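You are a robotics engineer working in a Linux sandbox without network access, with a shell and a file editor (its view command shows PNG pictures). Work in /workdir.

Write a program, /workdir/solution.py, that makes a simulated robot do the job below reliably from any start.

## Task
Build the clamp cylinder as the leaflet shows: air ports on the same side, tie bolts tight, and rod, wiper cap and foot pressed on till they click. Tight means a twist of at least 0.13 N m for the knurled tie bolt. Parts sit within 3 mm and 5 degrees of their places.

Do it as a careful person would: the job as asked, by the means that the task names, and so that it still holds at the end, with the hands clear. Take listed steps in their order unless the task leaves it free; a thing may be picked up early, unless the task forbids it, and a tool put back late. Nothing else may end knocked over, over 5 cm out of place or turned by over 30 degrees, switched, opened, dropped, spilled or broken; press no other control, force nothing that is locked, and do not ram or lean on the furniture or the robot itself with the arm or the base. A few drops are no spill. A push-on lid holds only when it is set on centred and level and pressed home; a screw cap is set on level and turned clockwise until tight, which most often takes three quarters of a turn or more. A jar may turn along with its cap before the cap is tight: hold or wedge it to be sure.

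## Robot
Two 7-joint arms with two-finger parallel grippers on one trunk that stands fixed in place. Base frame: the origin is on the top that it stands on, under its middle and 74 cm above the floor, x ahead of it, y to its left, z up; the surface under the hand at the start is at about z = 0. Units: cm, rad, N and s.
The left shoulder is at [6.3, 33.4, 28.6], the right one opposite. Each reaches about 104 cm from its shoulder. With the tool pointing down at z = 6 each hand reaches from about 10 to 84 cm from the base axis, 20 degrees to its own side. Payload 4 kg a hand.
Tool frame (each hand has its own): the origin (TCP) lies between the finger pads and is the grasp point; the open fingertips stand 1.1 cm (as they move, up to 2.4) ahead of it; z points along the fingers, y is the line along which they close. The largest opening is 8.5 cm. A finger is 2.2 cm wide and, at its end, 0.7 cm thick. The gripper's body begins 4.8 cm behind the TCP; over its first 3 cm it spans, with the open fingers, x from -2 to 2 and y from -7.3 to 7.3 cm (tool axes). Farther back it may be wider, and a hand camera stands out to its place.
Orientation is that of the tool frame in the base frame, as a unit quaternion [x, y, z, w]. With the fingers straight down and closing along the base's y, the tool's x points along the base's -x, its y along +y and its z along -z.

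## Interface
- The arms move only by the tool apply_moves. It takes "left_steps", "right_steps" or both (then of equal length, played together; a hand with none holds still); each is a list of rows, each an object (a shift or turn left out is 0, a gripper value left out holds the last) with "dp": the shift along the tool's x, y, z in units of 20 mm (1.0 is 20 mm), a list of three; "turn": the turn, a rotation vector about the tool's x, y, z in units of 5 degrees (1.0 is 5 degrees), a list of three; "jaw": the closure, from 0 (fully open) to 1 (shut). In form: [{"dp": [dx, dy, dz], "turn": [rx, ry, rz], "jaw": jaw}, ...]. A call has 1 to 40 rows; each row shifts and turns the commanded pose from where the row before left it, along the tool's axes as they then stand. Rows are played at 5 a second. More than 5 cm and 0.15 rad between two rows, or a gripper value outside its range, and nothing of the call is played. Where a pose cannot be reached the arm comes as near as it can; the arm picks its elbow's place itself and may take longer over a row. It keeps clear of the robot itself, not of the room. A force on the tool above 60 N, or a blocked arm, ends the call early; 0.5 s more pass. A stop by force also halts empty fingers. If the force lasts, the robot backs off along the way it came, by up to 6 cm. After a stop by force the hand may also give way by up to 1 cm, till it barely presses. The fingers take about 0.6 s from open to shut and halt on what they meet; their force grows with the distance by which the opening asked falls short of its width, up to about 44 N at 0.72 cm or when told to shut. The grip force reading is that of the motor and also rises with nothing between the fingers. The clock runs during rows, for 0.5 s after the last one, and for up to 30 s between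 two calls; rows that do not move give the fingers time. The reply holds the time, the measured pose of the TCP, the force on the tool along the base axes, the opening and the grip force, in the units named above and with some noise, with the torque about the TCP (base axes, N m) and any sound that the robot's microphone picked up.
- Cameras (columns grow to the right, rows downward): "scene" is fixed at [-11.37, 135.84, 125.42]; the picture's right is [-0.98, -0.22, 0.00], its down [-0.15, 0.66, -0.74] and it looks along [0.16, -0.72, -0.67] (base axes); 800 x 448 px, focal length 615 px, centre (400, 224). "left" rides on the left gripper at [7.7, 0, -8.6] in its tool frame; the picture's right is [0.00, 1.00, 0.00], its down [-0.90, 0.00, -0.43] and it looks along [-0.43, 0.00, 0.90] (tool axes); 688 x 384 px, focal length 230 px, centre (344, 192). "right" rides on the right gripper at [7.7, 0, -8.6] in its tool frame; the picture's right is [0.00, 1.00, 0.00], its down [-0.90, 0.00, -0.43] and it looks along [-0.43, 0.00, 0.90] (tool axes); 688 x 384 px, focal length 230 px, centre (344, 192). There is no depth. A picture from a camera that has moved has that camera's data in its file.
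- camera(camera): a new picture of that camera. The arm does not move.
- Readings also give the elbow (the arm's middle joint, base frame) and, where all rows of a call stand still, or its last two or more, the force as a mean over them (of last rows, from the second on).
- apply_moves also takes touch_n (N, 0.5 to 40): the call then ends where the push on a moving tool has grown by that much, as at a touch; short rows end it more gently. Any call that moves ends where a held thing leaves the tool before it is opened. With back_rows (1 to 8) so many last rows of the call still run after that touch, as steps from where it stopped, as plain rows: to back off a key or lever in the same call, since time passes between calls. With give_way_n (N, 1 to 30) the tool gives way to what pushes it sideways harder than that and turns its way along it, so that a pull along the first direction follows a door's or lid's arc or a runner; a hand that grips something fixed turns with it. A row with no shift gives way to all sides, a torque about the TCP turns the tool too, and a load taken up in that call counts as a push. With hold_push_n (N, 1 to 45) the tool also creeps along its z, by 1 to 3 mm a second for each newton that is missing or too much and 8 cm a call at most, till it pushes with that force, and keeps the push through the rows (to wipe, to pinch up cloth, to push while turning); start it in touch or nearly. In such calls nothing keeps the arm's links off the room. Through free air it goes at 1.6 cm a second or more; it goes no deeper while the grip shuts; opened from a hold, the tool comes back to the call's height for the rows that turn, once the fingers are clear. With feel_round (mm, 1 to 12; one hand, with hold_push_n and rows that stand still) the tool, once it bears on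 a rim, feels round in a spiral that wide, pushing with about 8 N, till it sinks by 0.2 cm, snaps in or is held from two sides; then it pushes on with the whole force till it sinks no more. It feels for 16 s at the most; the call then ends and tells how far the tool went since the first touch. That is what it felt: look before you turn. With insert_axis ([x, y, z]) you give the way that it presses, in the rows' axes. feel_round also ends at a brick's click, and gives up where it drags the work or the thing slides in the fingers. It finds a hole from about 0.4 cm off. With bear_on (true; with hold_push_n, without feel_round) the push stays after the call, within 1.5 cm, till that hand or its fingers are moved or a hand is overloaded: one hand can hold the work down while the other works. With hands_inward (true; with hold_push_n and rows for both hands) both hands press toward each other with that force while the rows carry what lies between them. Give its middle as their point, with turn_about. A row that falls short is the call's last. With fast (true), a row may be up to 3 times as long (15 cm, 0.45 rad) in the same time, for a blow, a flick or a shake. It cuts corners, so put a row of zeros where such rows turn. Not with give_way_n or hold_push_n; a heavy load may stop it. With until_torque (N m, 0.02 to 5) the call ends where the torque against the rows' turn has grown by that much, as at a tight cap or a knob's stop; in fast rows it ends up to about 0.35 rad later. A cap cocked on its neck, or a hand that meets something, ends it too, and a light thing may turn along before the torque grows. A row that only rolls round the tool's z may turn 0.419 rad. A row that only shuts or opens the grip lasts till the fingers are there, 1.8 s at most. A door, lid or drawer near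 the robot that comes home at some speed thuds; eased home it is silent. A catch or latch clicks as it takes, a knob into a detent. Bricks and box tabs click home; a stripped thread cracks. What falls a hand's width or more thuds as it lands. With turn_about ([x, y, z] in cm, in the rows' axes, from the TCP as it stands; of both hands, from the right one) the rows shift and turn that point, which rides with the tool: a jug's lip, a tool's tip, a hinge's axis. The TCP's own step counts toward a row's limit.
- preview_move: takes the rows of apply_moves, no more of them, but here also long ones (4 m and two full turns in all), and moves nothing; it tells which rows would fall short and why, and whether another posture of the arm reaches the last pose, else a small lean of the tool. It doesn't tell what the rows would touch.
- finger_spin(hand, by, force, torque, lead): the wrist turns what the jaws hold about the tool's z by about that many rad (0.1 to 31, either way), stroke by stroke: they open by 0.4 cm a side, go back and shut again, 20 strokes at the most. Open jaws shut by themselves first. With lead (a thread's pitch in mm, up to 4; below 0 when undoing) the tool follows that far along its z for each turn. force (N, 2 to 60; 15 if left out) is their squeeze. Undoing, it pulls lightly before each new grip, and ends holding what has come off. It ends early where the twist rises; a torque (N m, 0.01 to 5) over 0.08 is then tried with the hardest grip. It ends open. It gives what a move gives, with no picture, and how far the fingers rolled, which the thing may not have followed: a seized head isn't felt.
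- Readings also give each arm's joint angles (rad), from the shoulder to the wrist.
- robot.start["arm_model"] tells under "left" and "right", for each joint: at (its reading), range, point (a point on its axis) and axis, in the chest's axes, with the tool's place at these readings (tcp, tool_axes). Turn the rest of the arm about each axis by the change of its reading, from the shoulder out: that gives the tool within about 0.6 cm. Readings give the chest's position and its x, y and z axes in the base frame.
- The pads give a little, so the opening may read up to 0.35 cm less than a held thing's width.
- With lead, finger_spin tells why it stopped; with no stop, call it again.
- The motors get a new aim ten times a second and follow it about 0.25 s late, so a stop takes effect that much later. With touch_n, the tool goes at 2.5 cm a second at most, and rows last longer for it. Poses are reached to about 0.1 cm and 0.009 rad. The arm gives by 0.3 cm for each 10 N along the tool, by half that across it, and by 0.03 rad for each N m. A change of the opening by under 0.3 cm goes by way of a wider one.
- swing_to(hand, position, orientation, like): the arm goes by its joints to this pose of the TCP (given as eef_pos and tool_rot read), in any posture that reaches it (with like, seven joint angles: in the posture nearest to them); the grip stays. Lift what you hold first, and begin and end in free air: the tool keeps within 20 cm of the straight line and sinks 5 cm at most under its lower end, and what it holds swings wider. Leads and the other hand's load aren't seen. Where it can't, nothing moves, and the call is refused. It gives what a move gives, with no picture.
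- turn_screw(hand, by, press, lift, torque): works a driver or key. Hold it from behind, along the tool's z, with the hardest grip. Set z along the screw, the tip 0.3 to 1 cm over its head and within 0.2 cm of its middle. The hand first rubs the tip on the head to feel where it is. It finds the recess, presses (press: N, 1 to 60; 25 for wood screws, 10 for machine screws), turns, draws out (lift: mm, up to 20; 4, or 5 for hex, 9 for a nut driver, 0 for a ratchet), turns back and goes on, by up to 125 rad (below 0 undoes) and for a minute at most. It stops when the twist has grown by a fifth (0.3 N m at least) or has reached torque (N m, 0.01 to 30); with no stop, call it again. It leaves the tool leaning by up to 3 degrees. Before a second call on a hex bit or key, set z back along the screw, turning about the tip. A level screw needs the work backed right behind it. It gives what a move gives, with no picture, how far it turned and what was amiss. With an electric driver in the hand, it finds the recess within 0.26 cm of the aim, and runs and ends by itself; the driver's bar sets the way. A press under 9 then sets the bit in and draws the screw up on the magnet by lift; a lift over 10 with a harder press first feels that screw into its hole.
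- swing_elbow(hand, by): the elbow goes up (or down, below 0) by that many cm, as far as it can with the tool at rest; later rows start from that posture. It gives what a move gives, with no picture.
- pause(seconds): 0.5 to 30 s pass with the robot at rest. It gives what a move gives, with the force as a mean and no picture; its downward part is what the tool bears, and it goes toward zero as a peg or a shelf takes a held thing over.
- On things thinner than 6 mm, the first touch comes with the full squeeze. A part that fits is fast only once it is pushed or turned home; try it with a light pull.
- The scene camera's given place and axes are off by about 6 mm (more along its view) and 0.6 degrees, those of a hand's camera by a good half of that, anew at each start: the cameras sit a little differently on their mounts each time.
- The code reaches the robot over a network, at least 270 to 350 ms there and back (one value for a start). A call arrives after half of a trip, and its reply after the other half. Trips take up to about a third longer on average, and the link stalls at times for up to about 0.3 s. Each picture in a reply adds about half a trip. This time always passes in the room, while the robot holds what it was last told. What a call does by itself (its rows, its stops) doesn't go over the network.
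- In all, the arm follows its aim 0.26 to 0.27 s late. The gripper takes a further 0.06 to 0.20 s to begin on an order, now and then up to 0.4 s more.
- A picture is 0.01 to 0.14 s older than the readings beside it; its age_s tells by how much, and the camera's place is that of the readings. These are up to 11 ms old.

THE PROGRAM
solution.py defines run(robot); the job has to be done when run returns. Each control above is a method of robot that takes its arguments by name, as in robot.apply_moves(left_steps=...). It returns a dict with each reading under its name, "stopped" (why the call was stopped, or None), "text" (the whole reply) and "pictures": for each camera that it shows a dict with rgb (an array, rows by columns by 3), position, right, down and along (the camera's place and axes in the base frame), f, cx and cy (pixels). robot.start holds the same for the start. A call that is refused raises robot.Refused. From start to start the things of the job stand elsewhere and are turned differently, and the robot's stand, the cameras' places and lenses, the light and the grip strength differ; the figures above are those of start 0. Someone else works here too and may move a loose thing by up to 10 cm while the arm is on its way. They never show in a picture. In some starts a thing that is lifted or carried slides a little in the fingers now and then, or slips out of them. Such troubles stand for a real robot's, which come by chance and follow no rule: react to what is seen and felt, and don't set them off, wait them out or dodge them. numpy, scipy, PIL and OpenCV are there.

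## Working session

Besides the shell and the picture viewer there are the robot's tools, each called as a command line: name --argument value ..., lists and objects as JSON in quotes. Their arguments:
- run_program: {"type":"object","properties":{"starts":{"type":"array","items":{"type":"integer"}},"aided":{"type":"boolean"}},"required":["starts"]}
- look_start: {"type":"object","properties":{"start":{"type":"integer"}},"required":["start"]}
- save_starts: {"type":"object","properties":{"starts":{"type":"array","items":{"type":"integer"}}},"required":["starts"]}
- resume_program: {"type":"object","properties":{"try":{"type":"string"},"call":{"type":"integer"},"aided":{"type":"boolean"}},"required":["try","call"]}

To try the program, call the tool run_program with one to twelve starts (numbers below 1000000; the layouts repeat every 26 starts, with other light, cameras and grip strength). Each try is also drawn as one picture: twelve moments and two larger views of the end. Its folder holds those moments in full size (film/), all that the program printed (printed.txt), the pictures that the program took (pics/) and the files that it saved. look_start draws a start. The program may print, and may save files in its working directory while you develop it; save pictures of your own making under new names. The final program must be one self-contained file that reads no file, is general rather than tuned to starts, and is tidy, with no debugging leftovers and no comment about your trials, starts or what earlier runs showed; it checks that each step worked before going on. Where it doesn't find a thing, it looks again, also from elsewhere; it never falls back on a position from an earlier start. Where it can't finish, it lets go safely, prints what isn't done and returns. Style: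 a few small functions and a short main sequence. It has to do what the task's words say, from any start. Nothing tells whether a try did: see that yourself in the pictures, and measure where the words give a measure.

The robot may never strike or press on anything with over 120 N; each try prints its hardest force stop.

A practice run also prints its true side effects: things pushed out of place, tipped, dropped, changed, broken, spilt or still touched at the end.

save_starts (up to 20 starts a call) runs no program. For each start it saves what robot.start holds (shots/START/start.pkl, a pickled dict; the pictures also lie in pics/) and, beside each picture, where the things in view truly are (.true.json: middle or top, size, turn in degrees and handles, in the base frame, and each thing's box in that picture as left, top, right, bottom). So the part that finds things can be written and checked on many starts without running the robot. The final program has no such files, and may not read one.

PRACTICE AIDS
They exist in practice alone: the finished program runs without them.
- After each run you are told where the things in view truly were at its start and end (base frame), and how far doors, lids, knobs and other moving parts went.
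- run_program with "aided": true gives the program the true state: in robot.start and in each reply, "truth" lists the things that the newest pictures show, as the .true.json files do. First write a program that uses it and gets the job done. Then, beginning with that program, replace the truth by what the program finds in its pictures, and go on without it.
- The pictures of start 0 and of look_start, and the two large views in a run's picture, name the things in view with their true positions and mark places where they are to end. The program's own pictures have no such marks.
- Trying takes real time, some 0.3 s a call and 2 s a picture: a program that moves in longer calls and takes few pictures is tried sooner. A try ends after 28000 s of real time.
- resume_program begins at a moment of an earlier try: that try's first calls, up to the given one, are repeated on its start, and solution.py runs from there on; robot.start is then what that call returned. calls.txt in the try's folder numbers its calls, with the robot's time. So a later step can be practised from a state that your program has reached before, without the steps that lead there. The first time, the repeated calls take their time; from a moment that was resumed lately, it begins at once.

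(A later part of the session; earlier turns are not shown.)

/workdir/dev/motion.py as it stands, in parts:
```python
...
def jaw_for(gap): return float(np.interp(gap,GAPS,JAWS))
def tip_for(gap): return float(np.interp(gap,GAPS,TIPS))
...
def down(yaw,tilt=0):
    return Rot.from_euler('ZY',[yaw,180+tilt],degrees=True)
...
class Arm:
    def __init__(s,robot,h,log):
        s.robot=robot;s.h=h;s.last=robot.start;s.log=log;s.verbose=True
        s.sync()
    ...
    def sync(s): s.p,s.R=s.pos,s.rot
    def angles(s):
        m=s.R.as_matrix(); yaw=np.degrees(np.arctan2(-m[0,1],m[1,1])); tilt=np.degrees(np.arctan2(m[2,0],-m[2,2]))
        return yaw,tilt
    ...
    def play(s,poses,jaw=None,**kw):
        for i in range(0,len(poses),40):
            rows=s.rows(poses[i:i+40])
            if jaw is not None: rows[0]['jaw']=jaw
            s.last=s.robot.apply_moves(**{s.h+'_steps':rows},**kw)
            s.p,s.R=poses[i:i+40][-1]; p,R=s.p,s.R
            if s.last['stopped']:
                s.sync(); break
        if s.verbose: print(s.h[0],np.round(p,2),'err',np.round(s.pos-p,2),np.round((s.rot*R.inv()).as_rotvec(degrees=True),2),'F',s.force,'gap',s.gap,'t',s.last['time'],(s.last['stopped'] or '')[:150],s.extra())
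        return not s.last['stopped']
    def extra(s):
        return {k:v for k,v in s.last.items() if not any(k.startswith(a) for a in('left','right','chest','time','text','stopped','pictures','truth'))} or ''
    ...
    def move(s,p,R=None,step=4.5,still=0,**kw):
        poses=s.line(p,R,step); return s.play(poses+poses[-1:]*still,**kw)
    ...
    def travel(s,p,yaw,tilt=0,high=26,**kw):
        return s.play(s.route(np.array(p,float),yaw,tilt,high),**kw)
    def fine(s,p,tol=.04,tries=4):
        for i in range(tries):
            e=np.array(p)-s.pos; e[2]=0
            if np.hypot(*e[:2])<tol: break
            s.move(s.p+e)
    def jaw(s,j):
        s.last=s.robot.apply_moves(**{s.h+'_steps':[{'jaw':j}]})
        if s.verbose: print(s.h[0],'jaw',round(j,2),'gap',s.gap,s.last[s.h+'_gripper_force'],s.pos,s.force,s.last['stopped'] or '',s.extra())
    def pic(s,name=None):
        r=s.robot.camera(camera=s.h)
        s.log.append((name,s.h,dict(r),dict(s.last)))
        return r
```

```bash
cd /workdir; cut -c1-260 runs/007_start16/printed.txt
```

```text
r [ 30. -45.  28.] err [-0.08 -0.04 -0.03] [-0.11  0.    0.  ] F [ 0.3 -0.5  0.1] gap 8.52 t 2.2  
l [40.  -7.7 30. ] err [ 0.14  0.18 -0.01] [ 0.   -0.23  0.  ] F [ 0.1  0.1 -0.1] gap 8.55 t 3.9  
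l [ 31. -10.   9.] err [ 0.12  0.14 -0.17] [ 0. -0.  0.] F [-1.   0.4  0.2] gap 8.55 t 12.9  
l [ 31. -10.   9.] err [ 0.13  0.12 -0.12] [ 0. -0.  0.] F [-0.3 -0.1  0.2] gap 8.55 t 14.0  
l [ 31. -10.  16.] err [ 0.02 -0.04 -0.03] [ 0.04  0.11 -0.03] F [-0.2 -0.2  0.2] gap 8.55 t 25.0  
l [ 31. -10.  16.] err [ 0.02 -0.04 -0.03] [ 0.04  0.11 -0.03] F [-0.7 -0.9 -0.4] gap 8.55 t 26.1  
l [ 31. -10.   9.] err [-0.12  0.03  0.17] [0.11 0.23 0.11] F [ 0.5 -0.3 -0.2] gap 8.55 t 29.1  
l [ 31. -10.   9.] err [-0.12  0.03  0.17] [-0.    0.23 -0.  ] F [-0.6 -0.2 -0.2] gap 8.55 t 30.2  
l [36. 30. 26.] err [0.1  0.13 0.22] [-0.11  0.23  0.  ] F [-0.2  1.4  0.2] gap 8.55 t 35.1  
r [ 31. -10.   9.] err [ 0.33  0.34 -0.2 ] [-0.03  0.11  0.27] F [-1.1 -1.   0.5] gap 8.52 t 42.4  
r [ 31. -10.   9.] err [ 0.35  0.33 -0.22] [-0.11 -0.03  0.13] F [-0.4 -0.9 -0.1] gap 8.52 t 43.5  
r [ 31. -10.  16.] err [-0.06 -0.04 -0.06] [-0.08 -0.08  0.08] F [-0.3 -0.4  0. ] gap 8.52 t 47.1  
r [ 31. -10.  16.] err [-0.07 -0.04 -0.06] [-0.08 -0.08  0.08] F [-0.3 -0.8 -0.2] gap 8.52 t 48.2  
r [ 31. -10.   9.] err [-0.16  0.15 -0.2 ] [0.   0.34 0.  ] F [-0.8  0.2 -0.2] gap 8.52 t 52.7  
r [ 31. -10.   9.] err [-0.14  0.15 -0.17] [0.   0.34 0.  ] F [-0.6 -0.1 -0.4] gap 8.52 t 53.9  
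== pick yellow buffer
r [43.3  -7.6   6.69] err [ 0.   -0.03 -0.36] [-0.    0.34 -0.  ] F [-0.5  0.2 -0.2] gap 5.24 t 56.7  
{'name': 'yellow buffer', 'centre': [43.3, -7.6, 0.5], 'size': [3.6, 3.6, 1.0], 'yaw': -174.0, 'tilt': 0, 'foot_top_z': [0.0, 1.0]}
r [43.3  -7.6   6.69] err [-0.03 -0.08 -0.38] [ 0.11  0.23 -0.  ] F [0.2 0.  0.6] gap 5.24 t 58.3  
r [43.3  -7.6   2.69] err [-0.07  0.1  -0.36] [-0.    0.23 -0.  ] F [-0.4 -0.4  0.6] gap 5.24 t 59.4  
r [43.37 -7.7   2.69] err [-0.17  0.1  -0.2 ] [ 0.11  0.11 -0.  ] F [-0.1  0.3 -0.4] gap 5.24 t 60.5  
r [43.47 -7.7   2.69] err [-0.13  0.08 -0.21] [ 0.11  0.23 -0.  ] F [-0.2  1.1 -0.4] gap 5.24 t 61.6  
r [43.43 -7.68  2.69] err [-0.03  0.14 -0.09] [ 0.11  0.23 -0.  ] F [-0.1 -0.2 -0.3] gap 5.24 t 62.7  
r [43.33 -7.74  2.69] err [-0.01  0.09 -0.12] [ 0.11  0.11 -0.  ] F [0.3 0.  0.2] gap 5.19 t 63.8  
r jaw 1.0 gap 3.55 26.7 [43.32 -7.65  2.56] [-0.8 -0.4  0. ]  
r [ 31.02 -10.     6.16] err [0.   0.18 0.09] [0.11 0.23 0.  ] F [ 0.8 -0.2 -0.2] gap 3.55 t 68.0  
r [ 31.02 -10.18   6.16] err [0.03 0.11 0.13] [0.11 0.11 0.  ] F [ 0.4 -0.1  0.5] gap 3.55 t 69.1  
r [ 30.99 -10.11   6.16] err [0.   0.11 0.1 ] [0.   0.11 0.  ] F [-0.5  0.   1. ] gap 3.55 t 70.2  
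   TRUTH {'name': 'yellow buffer', 'centre': [30.9, -10.0, 4.2], 'yaw': -174.0, 'tilt': 0, 'foot_top_z': [3.7, 4.7]}
r [ 30.99 -10.11   4.56] err [0.02 0.11 0.75] [0.   0.23 0.  ] F [-0.3 -0.4  0.8] gap 3.55 t 73.1 stopped in row 7 (right hand): the force on the tool changed by as much as was asked; the commanded pose now lies on the row's line, as far along as t 
  bottom at 2.7499999999999996
r jaw 0.44 gap 4.76 0.0 [ 31.02 -10.14   5.3 ] [-0.6 -0.4 -0.4]  
r [ 31.01 -10.    10.31] err [ 0.04 -0.14  0.08] [ 0.11 -0.11 -0.11] F [ 0.1 -0.3  0.1] gap 4.76 t 75.6  
   TRUTH {'name': 'yellow buffer', 'centre': [31.0, -10.1, 3.1], 'yaw': -174.0, 'tilt': 0, 'foot_top_z': [2.6, 3.6]}
== pick piston
r [ 37.  -23.5  11.7] err [ 0.1  -0.03 -0.08] [ 0.16 -0.    0.08] F [ 0.   0.2 -0.9] gap 3.88 t 80.1  
{'name': 'piston', 'centre': [37.0, -23.5, 4.8], 'size': [4.9, 4.9, 4.8], 'yaw': -90.0, 'tilt': 0, 'foot_top_z': [2.4, 7.2]}
r [ 37.  -23.5  11.7] err [ 0.1   0.   -0.05] [ 0.   -0.16  0.32] F [ 0.5  0.4 -0.4] gap 3.88 t 81.7  
r [ 37.  -23.5   7.7] err [-0.08 -0.02 -0.16] [0.   0.   0.16] F [-0.1 -0.2  0.4] gap 3.88 t 82.8  
r [ 37.08 -23.48   7.7 ] err [ 0.   -0.04 -0.12] [ 0.08 -0.24  0.16] F [-0.4 -0.3 -0.6] gap 3.88 t 83.9  
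r [ 37.   -23.46   7.7 ] err [-0.01 -0.15 -0.04] [ 0.   -0.16  0.32] F [ 0.9 -0.3  0.5] gap 3.88 t 85.0  
r [ 37.01 -23.35   7.7 ] err [-0.01 -0.08 -0.02] [ 0.   -0.16  0.32] F [ 0.1 -1.2 -1. ] gap 3.88 t 86.1  
r [ 37.01 -23.42   7.7 ] err [-0.09 -0.1  -0.03] [ 0.   -0.16  0.32] F [0.5 0.1 0.2] gap 3.88 t 87.2  
r jaw 1.0 gap 2.42 26.5 [ 36.93 -23.51   7.7 ] [-1.3  0.4  0.2]  
r [ 31.   -10.01   9.5 ] err [ 0.23 -0.44  0.44] [ 0.08 -0.24  0.32] F [-0.1  0.8 -0.7] gap 2.42 t 91.6  
r [30.77 -9.57  9.5 ] err [ 0.15 -0.29  0.25] [ 0.   -0.16  0.32] F [-0.6 -0.3 -0.1] gap 2.42 t 93.5  
r [30.85 -9.72  9.5 ] err [ 0.06 -0.33  0.09] [ 0.   -0.16  0.16] F [ 0.2  0.1 -0.8] gap 2.42 t 94.6  
r [30.94 -9.68  9.5 ] err [ 0.01 -0.17  0.08] [ 0.   -0.16  0.32] F [ 0.2 -0.7 -0.3] gap 2.42 t 95.7  
r [30.99 -9.84  9.5 ] err [-0.07 -0.22  0.07] [ 0.   -0.16  0.32] F [ 0.1  0.3 -0.8] gap 2.42 t 96.8  
   TRUTH {'name': 'piston', 'centre': [30.9, -10.0, 6.7], 'yaw': -90.0, 'tilt': 0, 'foot_top_z': [4.3, 9.2]}
r [30.99 -9.84  6.7 ] err [-0.09 -0.15  0.56] [-0.16 -0.32  0.16] F [ 0.7 -0.1  0.7] gap 2.42 t 100.7 stopped in row 13 (right hand): the force on the tool changed by as much as was asked; the commanded pose now lies on the row's line, as far along as  
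  bottom at 1.959999999999999
r jaw 0.59 gap 3.55 0.0 [30.9  -9.99  7.25] [-1.1  0.6 -0.2]  
r [30.9  -9.99 12.26] err [ 0.01 -0.09 -0.03] [ 0.16 -0.16  0.16] F [0.6 0.8 0.3] gap 3.55 t 103.9  
   TRUTH {'name': 'piston', 'centre': [30.9, -10.0, 4.4], 'yaw': -90.0, 'tilt': 0, 'foot_top_z': [2.0, 6.8]}
r [ 35. -45.  26.] err [ 0.18  0.18 -0.28] [0.24 0.08 0.  ] F [-0.1  1.3 -0.8] gap 3.55 t 108.1  
== pick blue piston seal
l [ 15.7  -11.     6.24] err [-0.03 -0.12  0.59] [ 0.    0.16 -0.08] F [-0.8 -0.9 -0.3] gap 6.51 t 116.8  
{'name': 'blue piston seal', 'centre': [15.7, -11.0, 0.4], 'size': [5.0, 5.0, 0.8], 'yaw': 29.0, 'tilt': 0, 'foot_top_z': [0.0, 0.8]}
l [ 15.7  -11.     6.24] err [-0.02 -0.08  0.56] [-0.08  0.08 -0.16] F [-0.9 -0.1  0.5] gap 6.51 t 118.5  
l [ 15.7  -11.     2.24] err [-0.03  0.19  0.41] [ 0.    0.16 -0.16] F [-0.6  0.4 -1.2] gap 6.51 t 119.6  
l [ 15.73 -11.19   2.24] err [0.   0.18 0.43] [ 0.    0.16 -0.16] F [-0.2  0.7  1.4] gap 6.51 t 120.8  
l jaw 1.0 gap 0.0 17.2 [ 16.02 -11.22   3.19] [ 3.6  0.9 10.3]  
l [ 31.   -10.22  10.59] err [-15.3   -1.09  -5.08] [-0.73  0.08 -0.16] F [ 0.8 -4.   5.1] gap 0.0 t 124.1 stopped in row 3 (left hand): the held thing left the tool; the commanded pose is now the measured one 
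l [ 31.   -10.22   5.51] err [-3.19 -0.15  0.22] [ 1.22  3.15 -1.32] F [-41.7  -1.4  18.7] gap 0.0 t 125.8  
l [ 34.19 -10.07   5.51] err [-5.77  0.25  1.38] [ 1.71  8.02 -1.51] F [-4.5 -0.5  2. ] gap 0.0 t 127.4 stopped in row 1 (left hand): the arm was blocked (hand on something outside); the commanded pose is now the measured one {'stops so far': 1}
l [ 31.   -10.22   6.89] err [-0.99 -0.07  1.42] [ 0.22  0.57 -0.42] F [-19.4   6.5  30.8] gap 0.0 t 128.6  {'stops so far': 1}
l [ 31.99 -10.15   6.89] err [-0.09 -0.4   1.44] [-0.67 -0.48 -0.2 ] F [-9.9 -0.5 27.4] gap 0.0 t 129.6  {'stops so far': 1}
   TRUTH {'name': 'blue piston seal', 'centre': [14.6, -11.1, 0.4], 'yaw': 30.0, 'tilt': 0, 'foot_top_z': [0.0, 0.8]}
l [ 31.99 -10.15   7.09] err [ 0.09 -0.35  1.26] [-0.58 -0.56 -0.04] F [-7.6  0.6 23.9] gap 0.0 t 131.4  {'stops so far': 1}
  bottom at 5.16
l jaw 0.28 gap 6.18 0.1 [ 32.09 -10.49   8.32] [-0.6  0.   0.8]  {'stops so far': 1}
l [ 31.99 -10.15  12.09] err [0.16 0.02 0.03] [ 0.16 -0.17  0.07] F [-0.2  0.3  0.4] gap 6.18 t 135.0  {'stops so far': 1}
   TRUTH {'name': 'blue piston seal', 'centre': [14.6, -11.1, 0.4], 'yaw': 30.0, 'tilt': 0, 'foot_top_z': [0.0, 0.8]}
== pick black guide ring
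l [35.7  14.7   6.27] err [ 0.09  0.23 -0.  ] [ 0.32 -0.16  0.16] F [-0.2  0.6 -0.4] gap 6.37 t 138.7  {'stops so far': 1}
{'name': 'black guide ring', 'centre': [35.7, 14.7, 0.4], 'size': [4.8, 4.8, 0.8], 'yaw': -96.0, 'tilt': 0, 'foot_top_z': [0.0, 0.8]}
l [35.7  14.7   6.27] err [0.09 0.21 0.04] [ 0.32 -0.32  0.16] F [-0.5 -0.2 -0.5] gap 6.37 t 140.4  {'stops so far': 1}
l [35.7  14.7   2.27] err [0.05 0.16 0.08] [ 0.32 -0.16  0.16] F [-0.6 -0.5 -0.8] gap 6.37 t 141.5  {'stops so far': 1}
l [35.65 14.54  2.27] err [0.06 0.06 0.11] [ 0.32 -0.32  0.16] F [-0.4 -0.5 -0.5] gap 6.37 t 142.6  {'stops so far': 1}
l [35.64 14.64  2.27] err [0.06 0.12 0.09] [ 0.32 -0.32  0.16] F [-0.2 -0.1 -0.5] gap 6.37 t 143.7  {'stops so far': 1}
l [35.64 14.58  2.27] err [0.07 0.17 0.1 ] [ 0.32 -0.32  0.16] F [ 0.2 -0.3  0.3] gap 6.37 t 144.9  {'stops so far': 1}
l [35.63 14.53  2.27] err [0.07 0.1  0.09] [ 0.32 -0.32  0.16] F [-0.3  0.2 -0.2] gap 6.37 t 146.0  {'stops so far': 1}
l jaw 1.0 gap 4.73 26.8 [35.71 14.61  2.37] [ 0.1 -0.5  1.1]  {'stops so far': 1}
l [ 31.   -10.09   9.77] err [ 0.06 -0.33  0.24] [ 0.16 -0.32  0.16] F [-0.4  0.2 -0.2] gap 4.73 t 151.0  {'stops so far': 1}
l [30.94 -9.76  9.77] err [ 0.08 -0.1   0.2 ] [ 0.16 -0.32  0.16] F [0.  0.2 0.4] gap 4.73 t 152.1  {'stops so far': 1}
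l [30.92 -9.99  9.77] err [ 0.08 -0.01  0.05] [ 0.32 -0.32  0.16] F [ 0.  -0.1  0.5] gap 4.73 t 153.2  {'stops so far': 1}
l [ 30.92 -10.08   9.77] err [0.09 0.07 0.09] [ 0.32 -0.32  0.16] F [-0.2 -0.2 -0.2] gap 4.73 t 154.3  {'stops so far': 1}
l [ 30.91 -10.16   9.77] err [0.06 0.01 0.06] [ 0.32 -0.32  0.16] F [-0.5 -0.9 -1. ] gap 4.73 t 155.4  {'stops so far': 1}
   TRUTH {'name': 'black guide ring', 'centre': [31.0, -10.0, 7.9], 'yaw': -97.0, 'tilt': 0, 'foot_top_z': [7.5, 8.3]}
l [ 30.91 -10.16   6.97] err [ 0.16  0.08 -0.15] [ 0.32 -0.32  0.16] F [ 0.1  0.4 -0.4] gap 4.73 t 159.7  {'stops so far': 1}
  bottom at 4.45
l jaw 0.3 gap 6.03 0.0 [ 31.08 -10.08   6.84] [0.6 1.2 0.4]  {'stops so far': 1}
l [ 30.91 -10.16  11.97] err [ 0.01  0.11 -0.09] [ 0.24 -0.4   0.08] F [0.1 0.1 0. ] gap 6.03 t 162.4  {'stops so far': 1}
   TRUTH {'name': 'black guide ring', 'centre': [31.1, -9.9, 3.4], 'yaw': -99.0, 'tilt': 0, 'foot_top_z': [3.0, 3.8]}
l [36. 40. 26.] err [-0.21  0.19  0.17] [ 0.24 -0.4   0.08] F [-0.8 -0.1  1. ] gap 6.03 t 167.9  {'stops so far': 1}
== pick piston plate
r [11.5  22.4   6.26] err [ 0.39  0.47 -0.34] [ 0.23  0.11 -0.  ] F [-0.1 -0.1  0.5] gap 6.4 t 174.6  {'stops so far': 1}
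{'name': 'piston plate', 'centre': [11.5, 22.4, 0.4], 'size': [4.9, 4.9, 0.8], 'yaw': -95.0, 'tilt': 0, 'foot_top_z': [0.0, 0.8]}
r [11.5  22.4   6.26] err [ 0.4   0.4  -0.41] [ 0.34 -0.   -0.  ] F [ 0.7  0.2 -0.5] gap 6.4 t 176.2  {'stops so far': 1}
r [11.5  22.4   2.26] err [ 0.38  0.52 -0.05] [0.34 0.11 0.11] F [ 0.4  0.1 -0.3] gap 6.4 t 177.3  {'stops so far': 1}
r [11.12 21.88  2.26] err [ 0.38  0.5  -0.11] [ 0.34 -0.    0.11] F [ 0.4  1.1 -0.8] gap 6.4 t 178.4  {'stops so far': 1}
r jaw 1.0 gap 4.88 26.5 [11.5  22.41  2.16] [0.6 0.6 0. ]  {'stops so far': 1}
r [ 31.   -10.     9.56] err [ 0.02  0.03 -0.21] [ 0.16 -0.   -0.16] F [-1.3 -0.9 -0.5] gap 4.88 t 185.1  {'stops so far': 1}
   TRUTH {'name': 'piston plate', 'centre': [31.0, -9.9, 7.6], 'yaw': -6.0, 'tilt': 0, 'foot_top_z': [7.2, 8.0]}
r [ 31.   -10.     7.56] err [ 0.08  0.23 -0.14] [ 0.24  0.08 -0.16] F [ 0.7 -0.6  0.2] gap 4.88 t 188.5  {'stops so far': 1}
  bottom at 5.26
r jaw 0.29 gap 6.08 0.1 [31.07 -9.78  7.39] [-0.7  0.6  0.6]  {'stops so far': 1}
r [ 31.   -10.    12.56] err [ 0.08  0.05 -0.19] [ 0.16 -0.   -0.16] F [ 0.9  0.4 -0.5] gap 6.08 t 191.7  {'stops so far': 1}
   TRUTH {'name': 'piston plate', 'centre': [31.1, -9.8, 4.2], 'yaw': -8.0, 'tilt': 0, 'foot_top_z': [3.8, 4.6]}
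== pick piston rod
r [ 37.   -30.3   21.84] err [ 0.    0.1  -0.18] [ 0.32  0.16 -0.32] F [ 0.3 -0.1 -0.7] gap 2.87 t 194.9  {'stops so far': 1}
{'name': 'piston rod', 'centre': [37.0, -30.3, 10.2], 'size': [3.0, 3.0, 15.3], 'yaw': -90.0, 'tilt': 0, 'foot_top_z': [2.6, 17.9]}
r [ 37.   -30.3   21.84] err [ 0.01  0.16 -0.21] [ 0.24  0.08 -0.16] F [ 0.2 -0.1 -0.8] gap 2.87 t 196.6  {'stops so far': 1}
r [ 37.   -30.3   16.84] err [ 0.29  0.19 -0.31] [ 0.24  0.24 -0.32] F [ 0.8 -0.8  0.4] gap 2.87 t 197.8  {'stops so far': 1}
r [ 36.71 -30.49  16.84] err [ 0.18  0.19 -0.28] [ 0.24  0.08 -0.16] F [-0.8 -0.2 -0.5] gap 2.87 t 199.0  {'stops so far': 1}
r [ 36.82 -30.49  16.84] err [ 0.08  0.18 -0.28] [ 0.24  0.08 -0.16] F [1.  0.2 1. ] gap 2.87 t 200.1  {'stops so far': 1}
r [ 36.92 -30.48  16.84] err [ 0.11  0.26 -0.25] [ 0.24  0.08 -0.16] F [ 0.2  0.2 -0.6] gap 2.87 t 201.2  {'stops so far': 1}
r [ 36.89 -30.56  16.84] err [ 0.18  0.25 -0.28] [ 0.24  0.08 -0.16] F [ 0.3  1.  -0.4] gap 2.87 t 202.4  {'stops so far': 1}
r jaw 1.0 gap 1.41 26.9 [ 37.06 -30.31  16.55] [-0.2 -0.4 -1.1]  {'stops so far': 1}
r [ 31.   -10.01  21.35] err [ 0.02  0.38 -0.04] [ 0.32  0.16 -0.16] F [ 0.1  0.1 -1.5] gap 1.41 t 206.7  {'stops so far': 1}
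r [ 30.98 -10.39  21.35] err [ 0.11  0.24 -0.14] [ 0.24  0.08 -0.16] F [ 0.   0.5 -2.3] gap 1.41 t 207.8  {'stops so far': 1}
r [ 30.89 -10.25  21.35] err [ 0.11  0.29 -0.14] [ 0.24  0.08 -0.16] F [-0.3  0.1 -1.2] gap 1.41 t 208.9  {'stops so far': 1}
r [ 30.89 -10.3   21.35] err [ 0.11  0.34 -0.13] [ 0.24  0.08 -0.16] F [ 0.   0.9 -1.3] gap 1.41 t 210.0  {'stops so far': 1}
r [ 30.89 -10.35  21.35] err [ 0.08  0.23 -0.21] [ 0.24  0.08 -0.16] F [ 0.4  0.4 -1.6] gap 1.41 t 211.1  {'stops so far': 1}
   TRUTH {'name': 'piston rod', 'centre': [31.0, -10.1, 14.8], 'yaw': -90.0, 'tilt': 1, 'foot_top_z': [7.2, 22.5]}
r [ 30.89 -10.35  18.75] err [ 0.13  0.22 -0.28] [ 0.24  0.08 -0.16] F [ 0.1 -0.6 -1.2] gap 1.41 t 215.4  {'stops so far': 1}
  bottom at 4.519999999999998
r [ 30.89 -10.35  18.75] err [ 0.19  0.29 -1.61] [ 0.32  0.   -0.16] F [-1.3 -0.1  7.9] gap 1.41 t 217.9  {'stops so far': 1}
['stops so far: 1']
  bottom at 3.1899999999999995
r [ 31.08 -10.06  17.14] err [ 0.03  0.1  -0.54] [ 0.08 -0.08 -0.  ] F [-0.6  0.5 15.2] gap 1.41 t 220.4  {'stops so far': 1}
['stops so far: 1']
  bottom at 2.6500000000000004
r [31.11 -9.96 16.6 ] err [ 0.01  0.04 -1.56] [0. 0. 0.] F [-1.6  0.8 15.4] gap 1.41 t 222.9  {'stops so far': 1}
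['stops so far: 1']
  bottom at 1.089999999999998
r [31.12 -9.92 15.04] err [ 0.04  0.04 -1.45] [-0.41 -0.08  0.08] F [-3.9 -2.8 38.1] gap 1.41 t 225.4  {'stops so far': 1}
['stops so far: 1']
  bottom at -0.3600000000000012
r jaw 0.71 gap 2.41 0.1 [31.15 -9.88 13.63] [-0.5  0.3  0.8]  {'stops so far': 1}
r [31.16 -9.88 18.59] err [-0.14 -0.23 -1.59] [ 0.41  0.08 -0.08] F [0.8 0.1 0.2] gap 2.41 t 229.4  {'stops so far': 1}
   TRUTH {'name': 'piston rod', 'centre': [31.1, -10.2, 10.8], 'yaw': -90.0, 'tilt': 0, 'foot_top_z': [3.2, 18.4]}
```

```bash
cd /workdir
python3 - <<'EOF'
s=open('/workdir/dev/motion.py').read()
s=s.replace("""            s.p,s.R=poses[i:i+40][-1]; p,R=s.p,s.R
            if s.last['stopped']:
                s.sync(); break
        if s.verbose: print(s.h[0],np.round(p,2),'err',np.round(s.pos-p,2),np.round((s.rot*R.inv()).as_rotvec(degrees=True),2),'F',s.force,'gap',s.gap,'t',s.last['time'],(s.last['stopped'] or '')[:150],s.extra())
""","""            p,R=poses[i:i+40][-1]; s.p,s.R=p,R
            if s.last['stopped']: break
        s.sync()
        if s.verbose or s.last['stopped'] or s.extra(): print(s.h[0],np.round(p,2),'err',np.round(s.pos-p,2),'F',s.force,'gap',s.gap,'t',s.last['time'],(s.last['stopped'] or '')[:90],s.extra())
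        if s.last['stopped'] and not ('touch_n' in kw or 'hold_push_n' in kw or 'until_torque' in kw): raise RuntimeError(s.last['stopped'])
""")
s=s.replace("s.verbose=True","s.verbose=False")
s=s[:s.index("    def fine(")]+'''    def fine(s,p,off=(0,0,0),tol=.06,tries=4):
        errs=[]
        for i in range(tries+1):
            e=np.array(p)-s.pos-s.rot.apply(off); errs.append(np.round(e,2).tolist())
            if (np.hypot(*e[:2])<tol and abs(e[2])<.08) or i==tries: break
            s.move(s.p+e*(1 if i==0 else .8))
        print('  fine',len(errs)-1,errs[0],errs[-1])
'''+s[s.index("    def jaw("):]
s=s.replace("s.last=s.robot.apply_moves(**{s.h+'_steps':[{'jaw':j}]})\n        if s.verbose:","s.last=s.robot.apply_moves(**{s.h+'_steps':[{'jaw':j}]}); s.sync()\n        if j==1:")
open('/workdir/dev/motion.py','w').write(s)
EOF
cat > dev/exp1.py <<'EOF'
F=np.array([31.,-10.])
def run(robot):
    log=[]; L,R=Arm(robot,'left',log),Arm(robot,'right',log)
    try: job(robot,L,R)
    except RuntimeError as e: print('ABORT',e)
    finally: pickle.dump(log,open('log.pkl','wb'))
def near(r,name,xy):
    T=[t for t in r.get('truth',[]) if t['name']==name]
    return min(T,key=lambda t:np.hypot(*(np.array(t['centre'][:2])-xy))) if T else None
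def show(r,name,xy=F):
    t=near(r,name,xy); print('   TRUTH',t and [t[k] for k in('centre','yaw','tilt','foot_top_z')]); return t
def pick(A,name,xy,d,tipz,yaw,high=24,hover=4,bottom=0,truth=True):
    print('== pick',name,A.last['time'])
    z=tipz+tip_for(d)
    A.travel([*xy,z+hover],yaw,high=high,jaw=jaw_for(d+1.6))
    t=near(A.pic(name+'_hover'),name,np.array(xy))
    if t and truth: xy=t['centre'][:2]
    if np.hypot(*(A.pos[:2]-xy))>.5: A.move([*xy,z+hover])
    A.move([*xy,z+.1]); A.fine([*xy,z],tol=.1); A.jaw(1.0)
    if A.gap<d-.4: raise RuntimeError('missed')
    off=A.rot.inv().apply(np.array([*xy,bottom])-A.pos); off[1]=A.rot.inv().apply([0,0,bottom-A.pos[2]])[1]
    return off
def tail(A): print(A.last['text'].split('chest axes')[1].split('\n',1)[1:])
def low(A,off): return A.pos+A.rot.apply(off)
def put(A,name,off,first,last,yaw,d,high=24,at=F,release=True,rise=5,mid=None):
    A.travel(np.array([*at,first+1.2])-down(yaw).apply(off),yaw,high=high); A.fine([*at,first+.5],off); show(A.pic(name+'_held'),name,at)
    if mid:
        A.move(A.p+[0,0,mid-low(A,off)[2]],step=.4,touch_n=4); print('  bottom at',low(A,off).round(2),A.force)
        if not A.last['stopped']: A.fine([*at,mid],off); show(A.pic(name+'_mid'),name,at)
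    A.move(A.p+[0,0,last-low(A,off)[2]],step=.25,touch_n=4); print('  bottom at',low(A,off).round(2),A.force)
    if A.last['stopped'] and low(A,off)[2]>last+1.0:
        A.play([(A.p,A.R)]*10,hold_push_n=8,feel_round=4); tail(A); print('  felt to',low(A,off).round(2),A.force)
        A.move(A.p+[0,0,last-low(A,off)[2]],step=.25,touch_n=4); print('  bottom at',low(A,off).round(2),A.force)
    if release:
        A.jaw(jaw_for(d+1.2)); A.move(A.p+[0,0,rise]); return show(A.pic(name+'_after'),name,at)
def press(A,top,gap,name):
    A.jaw(jaw_for(gap)); A.fine([*F,top+tip_for(gap)+.5],tol=.1); A.move(A.p+[0,0,-1.5],step=.2,touch_n=3); print('  touch',A.pos[2]-tip_for(gap))
    for f in (12,20,30,40):
        A.play([(A.p,A.R)]*6,hold_push_n=f); print('  press',f,A.pos[2]-tip_for(gap),A.force,A.extra())
        if 'click' in A.last['text']: break
    A.move(A.p+[0,0,5]); show(A.pic(name+'_pressed'),name)
def calib(A,yaws):
    for i,y in enumerate(yaws):
        A.travel([*F,(9,16,9)[i]],y,high=(20,16,12)[i]); A.pic('cal')
def job(robot,L,R):
    R.travel([30,-45,28],0,high=30)
    L.move([40,-7.7,30]); calib(L,(-90,-135,-180)); L.travel([36,30,26],-150)
    calib(R,(0,-45,-90))
    put(R,'yellow buffer',pick(R,'yellow buffer',(43.3,-7.6),3.6,.45,-90,high=12),3.0,2.2,-90,3.6,high=10)
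    put(R,'piston',pick(R,'piston',(37,-23.5),2.4,5.3,-90,high=16,bottom=2.4),3.6,1.6,-90,2.4,high=14)
    R.travel([35,-45,26],-90)
    put(L,'blue piston seal',pick(L,'blue piston seal',(15.7,-11),5,.12,-120),6.8,4.0,-120,5,high=14)
    put(L,'black guide ring',pick(L,'black guide ring',(35.7,14.7),4.8,.12,-120,high=16),6.8,4.8,-120,4.8,high=14)
    L.travel([36,40,26],-120)
    put(R,'piston plate',pick(R,'piston plate',(11.5,22.4),4.9,.12,180,high=24),6.8,5.6,-120,4.9,high=18)
    put(R,'piston rod',pick(R,'piston rod',(37,-30.3),1.4,14.4,-90,high=26,hover=5,bottom=2.6),6.8,5.0,-90,1.4,high=25,rise=5.5)
    press(R,21.3,0,'piston rod')
    R.travel([30,-40,30],-120,high=30)
    put(L,'yellow buffer',pick(L,'yellow buffer',(53.8,21.9),3.6,.15,-90,high=33),20.7,14.3,-90,3.6,high=33,rise=9)
    L.travel([36,40,30],-130,high=30)
    put(R,'cylinder barrel',pick(R,'cylinder barrel',(14,11),5.6,8.7,180,high=28),20.7,5.9,180,5.6,high=34,rise=9,mid=8.5)
    R.travel([30,-40,30],180,high=30)
    off=pick(L,'front end cap',(36.6,29.6),3.0,2.6,-130,high=28)
    put(L,'front end cap',off,20.7,12.0,67,3.0,high=29,rise=9,mid=13.5)
    L.travel([36,40,30],120,high=30)
    put(R,'bronze bush',pick(R,'bronze bush',(24.6,5),2.6,2.6,180,high=28),20.7,13.4,180,2.6,high=29,rise=7,mid=17)
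    off=pick(R,'knurled tie bolt',(37,-35.5),1.8,13.9,-90,high=26)
    at=F+[2.75,-2.75]
    put(R,'knurled tie bolt',off,14.6,0.5,-180,1.8,high=38,at=at,release=False,mid=3.2)
    for by in (1.5,6,12):
        R.last=robot.finger_spin(hand='right',by=by,torque=.17,lead=2); R.sync(); print(R.pos,R.angles(),R.last['time'],R.last['stopped']);tail(R); show(R.pic('spin'),'knurled tie bolt',at)
EOF
cat dev/motion.py dev/exp1.py > solution.py
```

```text
(no output)
```

run_program --starts '[16,42,68]' --aided true

```text
start 16: the program ran to its end; ended at 483 s after 227 calls; force stops 0; side effects: cy rod is still touched; picture: runs/008_start16/film.png
truly, at the start (base frame, cm): yellow buffer middle [43.3, -7.6, 0.5], turned -174.0 degrees; yellow buffer middle [53.8, 21.9, 0.5], turned 79.0 degrees; piston middle [37.0, -23.5, 4.8], turned -90.0 degrees; blue piston seal middle [15.7, -11.0, 0.4], turned 29.0 degrees; black guide ring middle [35.7, 14.7, 0.4], turned -96.0 degrees; piston plate middle [11.5, 22.4, 0.4], turned -95.0 degrees; cylinder barrel middle [14.0, 11.0, 5.0], turned -32.0 degrees; front end cap middle [36.6, 29.6, 2.0], turned 73.0 degrees; bronze bush middle [24.6, 5.0, 1.6], turned 80.0 degrees; dust boot middle [21.5, -23.0, 1.0], turned 175.0 degrees; piston rod middle [37.0, -30.3, 10.2], turned -90.0 degrees; red wiper cap middle [29.1, -21.7, 1.0], turned 141.0 degrees; clamp foot middle [35.5, -58.8, 1.4], turned 121.0 degrees; knurled tie bolt middle [37.0, -35.5, 7.7], turned -90.0 degrees; knurled tie bolt middle [37.0, -40.3, 7.7], turned -90.0 degrees; knurled tie bolt middle [37.0, -45.1, 7.7], turned -90.0 degrees
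truly, at the end (base frame, cm): cylinder barrel middle [30.9, -10.1, 7.6], turned -35.0 degrees; front end cap middle [30.3, -10.2, 14.2], turned -87.0 degrees; bronze bush middle [30.8, -10.2, 15.3], turned 85.0 degrees; dust boot middle [21.5, -23.0, 1.0], turned 175.0 degrees; piston rod middle [30.8, -10.1, 13.1], turned 87.0 degrees; red wiper cap middle [29.1, -21.7, 1.0], turned 141.0 degrees; clamp foot middle [35.5, -58.8, 1.4], turned 121.0 degrees; knurled tie bolt middle [33.8, -12.8, 10.1], turned 55.0 degrees; knurled tie bolt middle [37.0, -40.3, 7.7], turned -90.0 degrees; knurled tie bolt middle [37.0, -45.1, 7.7], turned -90.0 degrees; knurled tie bolt middle [37.0, -49.9, 7.7], turned -90.0 degrees; rear end cap middle [30.4, -10.0, 1.9], turned -90.0 degrees; leaflet middle [58.8, -4.1, 13.3], turned -91.0 degrees
-0.02, -0.04]
r jaw 1.0 gap 2.52 27.2 [24.64  5.02  5.  ] [0.9 1.1 0.3]  
  fine 2 [0.14, -0.12, -0.7] [0.02, 0.02, 0.02]
   TRUTH [[31.0, -10.0, 22.8], 76.0, 0, [21.2, 24.4]]
  bottom at [ 31.   -10.08  16.89] [0.2 0.3 0.4]
  fine 2 [0.0, 0.08, 0.11] [0.05, -0.01, 0.03]
   TRUTH [[30.9, -10.0, 18.6], 76.0, 0, [17.0, 20.2]]
r [30.98 -9.99 18.4 ] err [ 0.05 -0.07  0.3 ] F [-0.3  0.3  1. ] gap 2.52 t 369.3 stopped in row 15 (right hand): the force on the tool changed by as much as was asked; the 
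  bottom at [ 30.99 -10.06  13.7 ] [-0.3  0.3  1. ]
   TRUTH [[31.0, -10.1, 15.3], 76.0, 0, [13.7, 16.9]]
== pick knurled tie bolt 371.9
  fine 1 [0.02, -0.13, -0.18] [0.0, 0.09, -0.0]
r jaw 1.0 gap 1.8 27.0 [ 36.99 -35.58  16.31] [ 0.4 -0.2  0.2]  
  fine 4 [0.12, 0.13, -0.81] [-0.03, 0.02, -0.01]
   TRUTH [[33.9, -12.8, 22.8], 180.0, 1, [15.1, 30.5]]
  bottom at [ 33.8  -12.83   3.09] [-0.2 -0.2 -0.6]
  fine 1 [-0.05, 0.08, 0.11] [0.04, 0.01, -0.02]
   TRUTH [[33.7, -12.8, 10.9], 180.0, 0, [3.2, 18.6]]
r [ 33.64 -12.73  16.81] err [ 0.07 -0.08  1.9 ] F [-0.1 -0.8  1.2] gap 1.8 t 400.7 stopped in row 5 (right hand): the force on the tool changed by as much as was asked; the  
  bottom at [ 33.74 -12.81   2.4 ] [-0.1 -0.8  1.2]
r [ 33.71 -12.81  18.71] err [-0.09  0.02 -0.18] F [-1.3 -1.7  9.6] gap 1.8 t 418.2  {'the right tool went since the first touch': [-0.07, 0.04, -0.16]}
[]
  felt to [ 33.78 -12.79   2.22] [-1.3 -1.7  9.6]
r [ 33.62 -12.79  16.81] err [ 0.   -0.01  1.71] F [-1.1 -0.8  0.7] gap 1.8 t 419.6 stopped in row 3 (right hand): the force on the tool changed by as much as was asked; the  
  bottom at [ 33.75 -12.8    2.21] [-1.1 -0.8  0.7]
[ 33.71 -12.72  18.49] (np.float64(93.40286709988561), np.float64(0.24531256486662004)) 426.8 None
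['fingers rolled: 1.501\nstrokes: 2']
   TRUTH [[33.8, -12.8, 10.1], 94.0, 0, [2.4, 17.8]]
[ 33.71 -12.66  20.44] (np.float64(-125.89828065523452), np.float64(0.4058643390958591)) 457.5 the force on the tool changed by as much as was asked; the commanded pose is now the measured one
['stopped: the force on the tool changed by as much as was asked; the commanded pose is now the measured one\nfingers rolled: 0.698\nstrokes: 1']
   TRUTH [[33.8, -12.8, 10.1], 56.0, 0, [2.4, 17.8]]
[ 32.83 -10.61  20.19] (np.float64(-125.89933126445287), np.float64(0.6619722646616268)) 482.6 the grip shut on nothing
['fingers rolled: 3.142\nstrokes: 2\nstopped: the grip shut on nothing']
   TRUTH [[33.8, -12.8, 10.1], 55.0, 0, [2.4, 17.8]]

start 42: the program ran to its end; ended at 457 s after 186 calls; force stops 0; side effects: none; picture: runs/008_start42/film.png
truly, at the start (base frame, cm): yellow buffer middle [43.3, -7.6, 0.5], turned -174.0 degrees; yellow buffer middle [53.8, 21.9, 0.5], turned 79.0 degrees; piston middle [37.0, -23.5, 4.8], turned -90.0 degrees; blue piston seal middle [15.7, -11.0, 0.4], turned 29.0 degrees; black guide ring middle [35.7, 14.7, 0.4], turned -96.0 degrees; piston plate middle [11.5, 22.4, 0.4], turned -95.0 degrees; cylinder barrel middle [14.0, 11.0, 5.0], turned -32.0 degrees; front end cap middle [36.6, 29.6, 2.0], turned 73.0 degrees; bronze bush middle [24.6, 4.9, 1.6], turned 80.0 degrees; dust boot middle [21.5, -23.0, 1.0], turned 175.0 degrees; piston rod middle [37.0, -30.3, 10.2], turned -90.0 degrees; red wiper cap middle [29.1, -21.8, 1.0], turned 141.0 degrees; clamp foot middle [35.5, -58.8, 1.4], turned 121.0 degrees; knurled tie bolt middle [37.0, -35.5, 7.7], turned -90.0 degrees; knurled tie bolt middle [37.0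, -40.3, 7.7], turned -90.0 degrees; knurled tie bolt middle [37.0, -45.1, 7.7], turned -90.0 degrees
truly, at the end (base frame, cm): cylinder barrel middle [31.0, -10.0, 7.6], turned -36.0 degrees; front end cap middle [30.4, -10.1, 14.2], turned -89.0 degrees; bronze bush middle [31.0, -10.1, 15.3], turned 89.0 degrees; dust boot middle [21.5, -23.0, 1.0], turned 175.0 degrees; piston rod middle [31.0, -10.0, 13.1], turned -90.0 degrees; red wiper cap middle [29.1, -21.8, 1.0], turned 141.0 degrees; knurled tie bolt middle [33.8, -12.8, 9.8], turned 144.0 degrees; knurled tie bolt middle [37.0, -40.3, 7.7], turned -90.0 degrees; knurled tie bolt middle [37.0, -45.1, 7.7], turned -90.0 degrees; knurled tie bolt middle [37.0, -49.9, 7.7], turned -90.0 degrees; rear end cap middle [30.4, -10.0, 1.9], turned -90.0 degrees; leaflet middle [58.8, -4.1, 13.3], turned -91.0 degrees
ow 7 (left hand): the force on the tool changed by as much as was asked; the c 
  bottom at [ 31.   -10.02  12.22] [-0.7 -0.5 -1.6]
   TRUTH [[30.4, -9.9, 14.2], -92.0, 0, [12.2, 16.1]]
== pick bronze bush 252.5
  fine 1 [-0.14, 0.01, -0.05] [-0.06, -0.02, -0.08]
r jaw 1.0 gap 2.57 42.8 [24.67  4.92  5.06] [ 0.5 -0.9  0.2]  
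  fine 1 [-0.02, 0.21, -0.58] [0.04, 0.02, -0.02]
   TRUTH [[30.9, -10.0, 22.8], 80.0, 0, [21.2, 24.4]]
  bottom at [30.99 -9.95 17.  ] [-0.3 -0.5 -1. ]
  fine 0 [0.01, -0.05, -0.0] [0.01, -0.05, -0.0]
   TRUTH [[31.0, -10.0, 18.6], 80.0, 0, [17.0, 20.2]]
r [31.07 -9.97 18.46] err [0.04 0.05 0.3 ] F [ 0.7 -0.5  0.1] gap 2.57 t 305.6 stopped in row 15 (right hand): the force on the tool changed by as much as was asked; the 
  bottom at [31.03 -9.9  13.7 ] [ 0.7 -0.5  0.1]
   TRUTH [[31.0, -9.9, 15.3], 79.0, 0, [13.7, 16.9]]
== pick knurled tie bolt 308.1
  fine 1 [-0.03, -0.1, -0.15] [-0.03, 0.06, -0.03]
r jaw 1.0 gap 1.79 43.0 [ 37.02 -35.55  16.34] [ 0.6 -0.1  0. ]  
  fine 1 [0.18, 0.12, -0.68] [0.01, -0.03, 0.06]
   TRUTH [[33.8, -12.7, 22.8], -179.0, 0, [15.1, 30.5]]
  bottom at [ 33.75 -12.78   3.34] [ 0.2 -0.3 -0.8]
  fine 1 [-0.0, 0.03, -0.14] [-0.0, 0.03, -0.03]
   TRUTH [[33.8, -12.8, 10.9], -179.0, 0, [3.2, 18.6]]
r [ 33.76 -12.74  16.84] err [ 0.02 -0.03  1.91] F [ 1.  -2.3  0.6] gap 1.79 t 333.6 stopped in row 5 (right hand): the force on the tool changed by as much as was asked; the  
  bottom at [ 33.77 -12.78   2.41] [ 1.  -2.3  0.6]
r [ 33.78 -12.77  18.75] err [ 0.23  0.01 -0.07] F [-2.9 -0.9  7. ] gap 1.79 t 351.1  {'the right tool went since the first touch': [0.19, 0.0, -0.07]}
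[]
  felt to [ 34.   -12.77   2.34] [-2.9 -0.9  7. ]
r [ 34.01 -12.76  16.84] err [-0.07  0.    1.84] F [-1.9 -0.1  0.3] gap 1.79 t 352.4 stopped in row 3 (right hand): the force on the tool changed by as much as was asked; the  
  bottom at [ 33.9  -12.77   2.34] [-1.9 -0.1  0.3]
[ 34.02 -12.75  18.66] (np.float64(93.24073808141047), np.float64(0.323902764373042)) 360.0 None
['fingers rolled: 1.501\nstrokes: 2']
   TRUTH [[33.8, -12.8, 10.1], 95.0, 0, [2.4, 17.8]]
[ 33.75 -12.95  19.21] (np.float64(82.61989379013164), np.float64(-0.07566064925570179)) 399.1 None
['fingers rolled: 6.004\nstrokes: 3']
   TRUTH [[33.8, -12.8, 10.0], 112.0, 0, [2.3, 17.7]]
[ 33.77 -12.78  19.05] (np.float64(114.65268071901538), np.float64(-0.6330995482226326)) 456.4 None
['fingers rolled: 12.008\nstrokes: 5']
   TRUTH [[33.8, -12.8, 9.8], 144.0, 0, [2.1, 17.5]]

start 68: the program ran to its end; ended at 496 s after 210 calls; force stops 0; side effects: none; picture: runs/008_start68/film.png
truly, at the start (base frame, cm): yellow buffer middle [43.3, -7.6, 0.5], turned -174.0 degrees; yellow buffer middle [53.8, 21.9, 0.5], turned 79.0 degrees; piston middle [37.0, -23.5, 4.8], turned -90.0 degrees; blue piston seal middle [15.7, -11.0, 0.4], turned 29.0 degrees; black guide ring middle [35.7, 14.7, 0.4], turned -96.0 degrees; piston plate middle [11.5, 22.4, 0.4], turned -95.0 degrees; cylinder barrel middle [14.0, 11.0, 5.0], turned -32.0 degrees; front end cap middle [36.6, 29.6, 2.0], turned 73.0 degrees; bronze bush middle [24.6, 5.0, 1.6], turned 80.0 degrees; dust boot middle [21.5, -23.0, 1.0], turned 175.0 degrees; piston rod middle [37.0, -30.3, 10.2], turned -90.0 degrees; red wiper cap middle [29.1, -21.7, 1.0], turned 141.0 degrees; clamp foot middle [35.5, -58.8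, 1.4], turned 121.0 degrees; knurled tie bolt middle [37.0, -35.5, 7.7], turned -90.0 degrees; knurled tie bolt middle [37.0, -40.3, 7.7], turned -90.0 degrees; knurled tie bolt middle [37.0, -45.1, 7.7], turned -90.0 degrees
truly, at the end (base frame, cm): cylinder barrel middle [31.0, -10.0, 7.6], turned -42.0 degrees; front end cap middle [30.4, -10.1, 14.2], turned -89.0 degrees; bronze bush middle [31.0, -10.1, 15.3], turned 91.0 degrees; dust boot middle [21.5, -23.0, 1.0], turned 175.0 degrees; piston rod middle [31.0, -10.1, 13.1], turned -92.0 degrees; red wiper cap middle [29.1, -21.7, 1.0], turned 141.0 degrees; knurled tie bolt middle [33.8, -12.8, 9.8], turned 147.0 degrees; knurled tie bolt middle [37.0, -40.3, 7.7], turned -90.0 degrees; knurled tie bolt middle [37.0, -45.1, 7.7], turned -90.0 degrees; rear end cap middle [30.4, -10.0, 1.9], turned -90.0 degrees; leaflet middle [58.9, -4.1, 13.3], turned -91.0 degrees
pped in row 7 (left hand): the force on the tool changed by as much as was asked; the c 
  bottom at [ 31.04 -10.04  12.24] [-0.6  0.  -1.6]
   TRUTH [[30.5, -9.9, 14.2], -91.0, 0, [12.2, 16.1]]
== pick bronze bush 281.9
  fine 1 [0.01, -0.02, -0.19] [0.0, 0.08, 0.05]
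r jaw 1.0 gap 2.54 42.8 [24.6   4.92  4.95] [-0.3 -0.5  0.2]  
  fine 2 [-0.04, 0.2, -0.61] [0.01, -0.02, -0.07]
   TRUTH [[30.9, -10.0, 22.9], 80.0, 0, [21.3, 24.5]]
  bottom at [30.81 -9.85 16.9 ] [0.7 0.5 0.1]
  fine 1 [0.19, -0.15, 0.1] [-0.05, 0.01, -0.01]
   TRUTH [[31.0, -10.0, 18.6], 79.0, 1, [17.0, 20.3]]
r [ 31.05 -10.03  18.35] err [0.09 0.01 0.29] F [-0.5  0.3  0.5] gap 2.54 t 339.6 stopped in row 15 (right hand): the force on the tool changed by as much as was asked; the 
  bottom at [ 31.13 -10.    13.69] [-0.5  0.3  0.5]
   TRUTH [[31.1, -10.0, 15.3], 79.0, 0, [13.7, 16.9]]
== pick knurled tie bolt 342.1
  fine 2 [-0.1, -0.05, -0.11] [0.03, -0.04, 0.05]
r jaw 1.0 gap 1.82 42.3 [ 36.96 -35.49  16.32] [0.  0.4 1. ]  
  fine 2 [0.1, 0.13, -0.63] [0.03, 0.04, -0.0]
   TRUTH [[33.7, -12.8, 22.8], 180.0, 0, [15.1, 30.5]]
  bottom at [ 33.85 -12.76   3.  ] [ 0.3 -0.3 -1.7]
  fine 4 [-0.1, 0.01, 0.2] [0.03, -0.03, -0.04]
   TRUTH [[33.7, -12.7, 11.0], 180.0, 1, [3.2, 18.7]]
r [ 33.6  -12.65  16.82] err [-0.01 -0.01  1.91] F [ 0.5 -0.7  0.6] gap 1.82 t 372.1 stopped in row 5 (right hand): the force on the tool changed by as much as was asked; the  
  bottom at [ 33.71 -12.73   2.41] [ 0.5 -0.7  0.6]
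r [ 33.59 -12.66  18.73] err [ 0.15 -0.18 -0.14] F [-0.6 -5.3  9.7] gap 1.82 t 389.5  {'the right tool went since the first touch': [0.11, -0.16, -0.13]}
[]
  felt to [ 33.9  -12.88   2.27] [-0.6 -5.3  9.7]
r [ 33.74 -12.84  16.82] err [ 0.   -0.01  1.77] F [ 0.2 -1.2 -0.4] gap 1.82 t 390.9 stopped in row 3 (right hand): the force on the tool changed by as much as was asked; the  
  bottom at [ 33.9  -12.92   2.27] [ 0.2 -1.2 -0.4]
[ 33.67 -12.71  18.56] (np.float64(94.29633744151862), np.float64(0.24598970746722568)) 398.3 None
['fingers rolled: 1.501\nstrokes: 2']
   TRUTH [[33.8, -12.8, 10.1], 96.0, 0, [2.4, 17.8]]
[ 33.75 -12.97  19.21] (np.float64(83.9238394975548), np.float64(0.31489591298921693)) 438.0 None
['fingers rolled: 6.004\nstrokes: 3']
   TRUTH [[33.8, -12.8, 10.0], 113.0, 0, [2.3, 17.7]]
[ 33.83 -12.82  19.04] (np.float64(116.91360804042691), np.float64(0.863692636897406)) 494.9 None
['fingers rolled: 12.008\nstrokes: 5']
   TRUTH [[33.8, -12.8, 9.8], 147.0, 0, [2.1, 17.5]]
```

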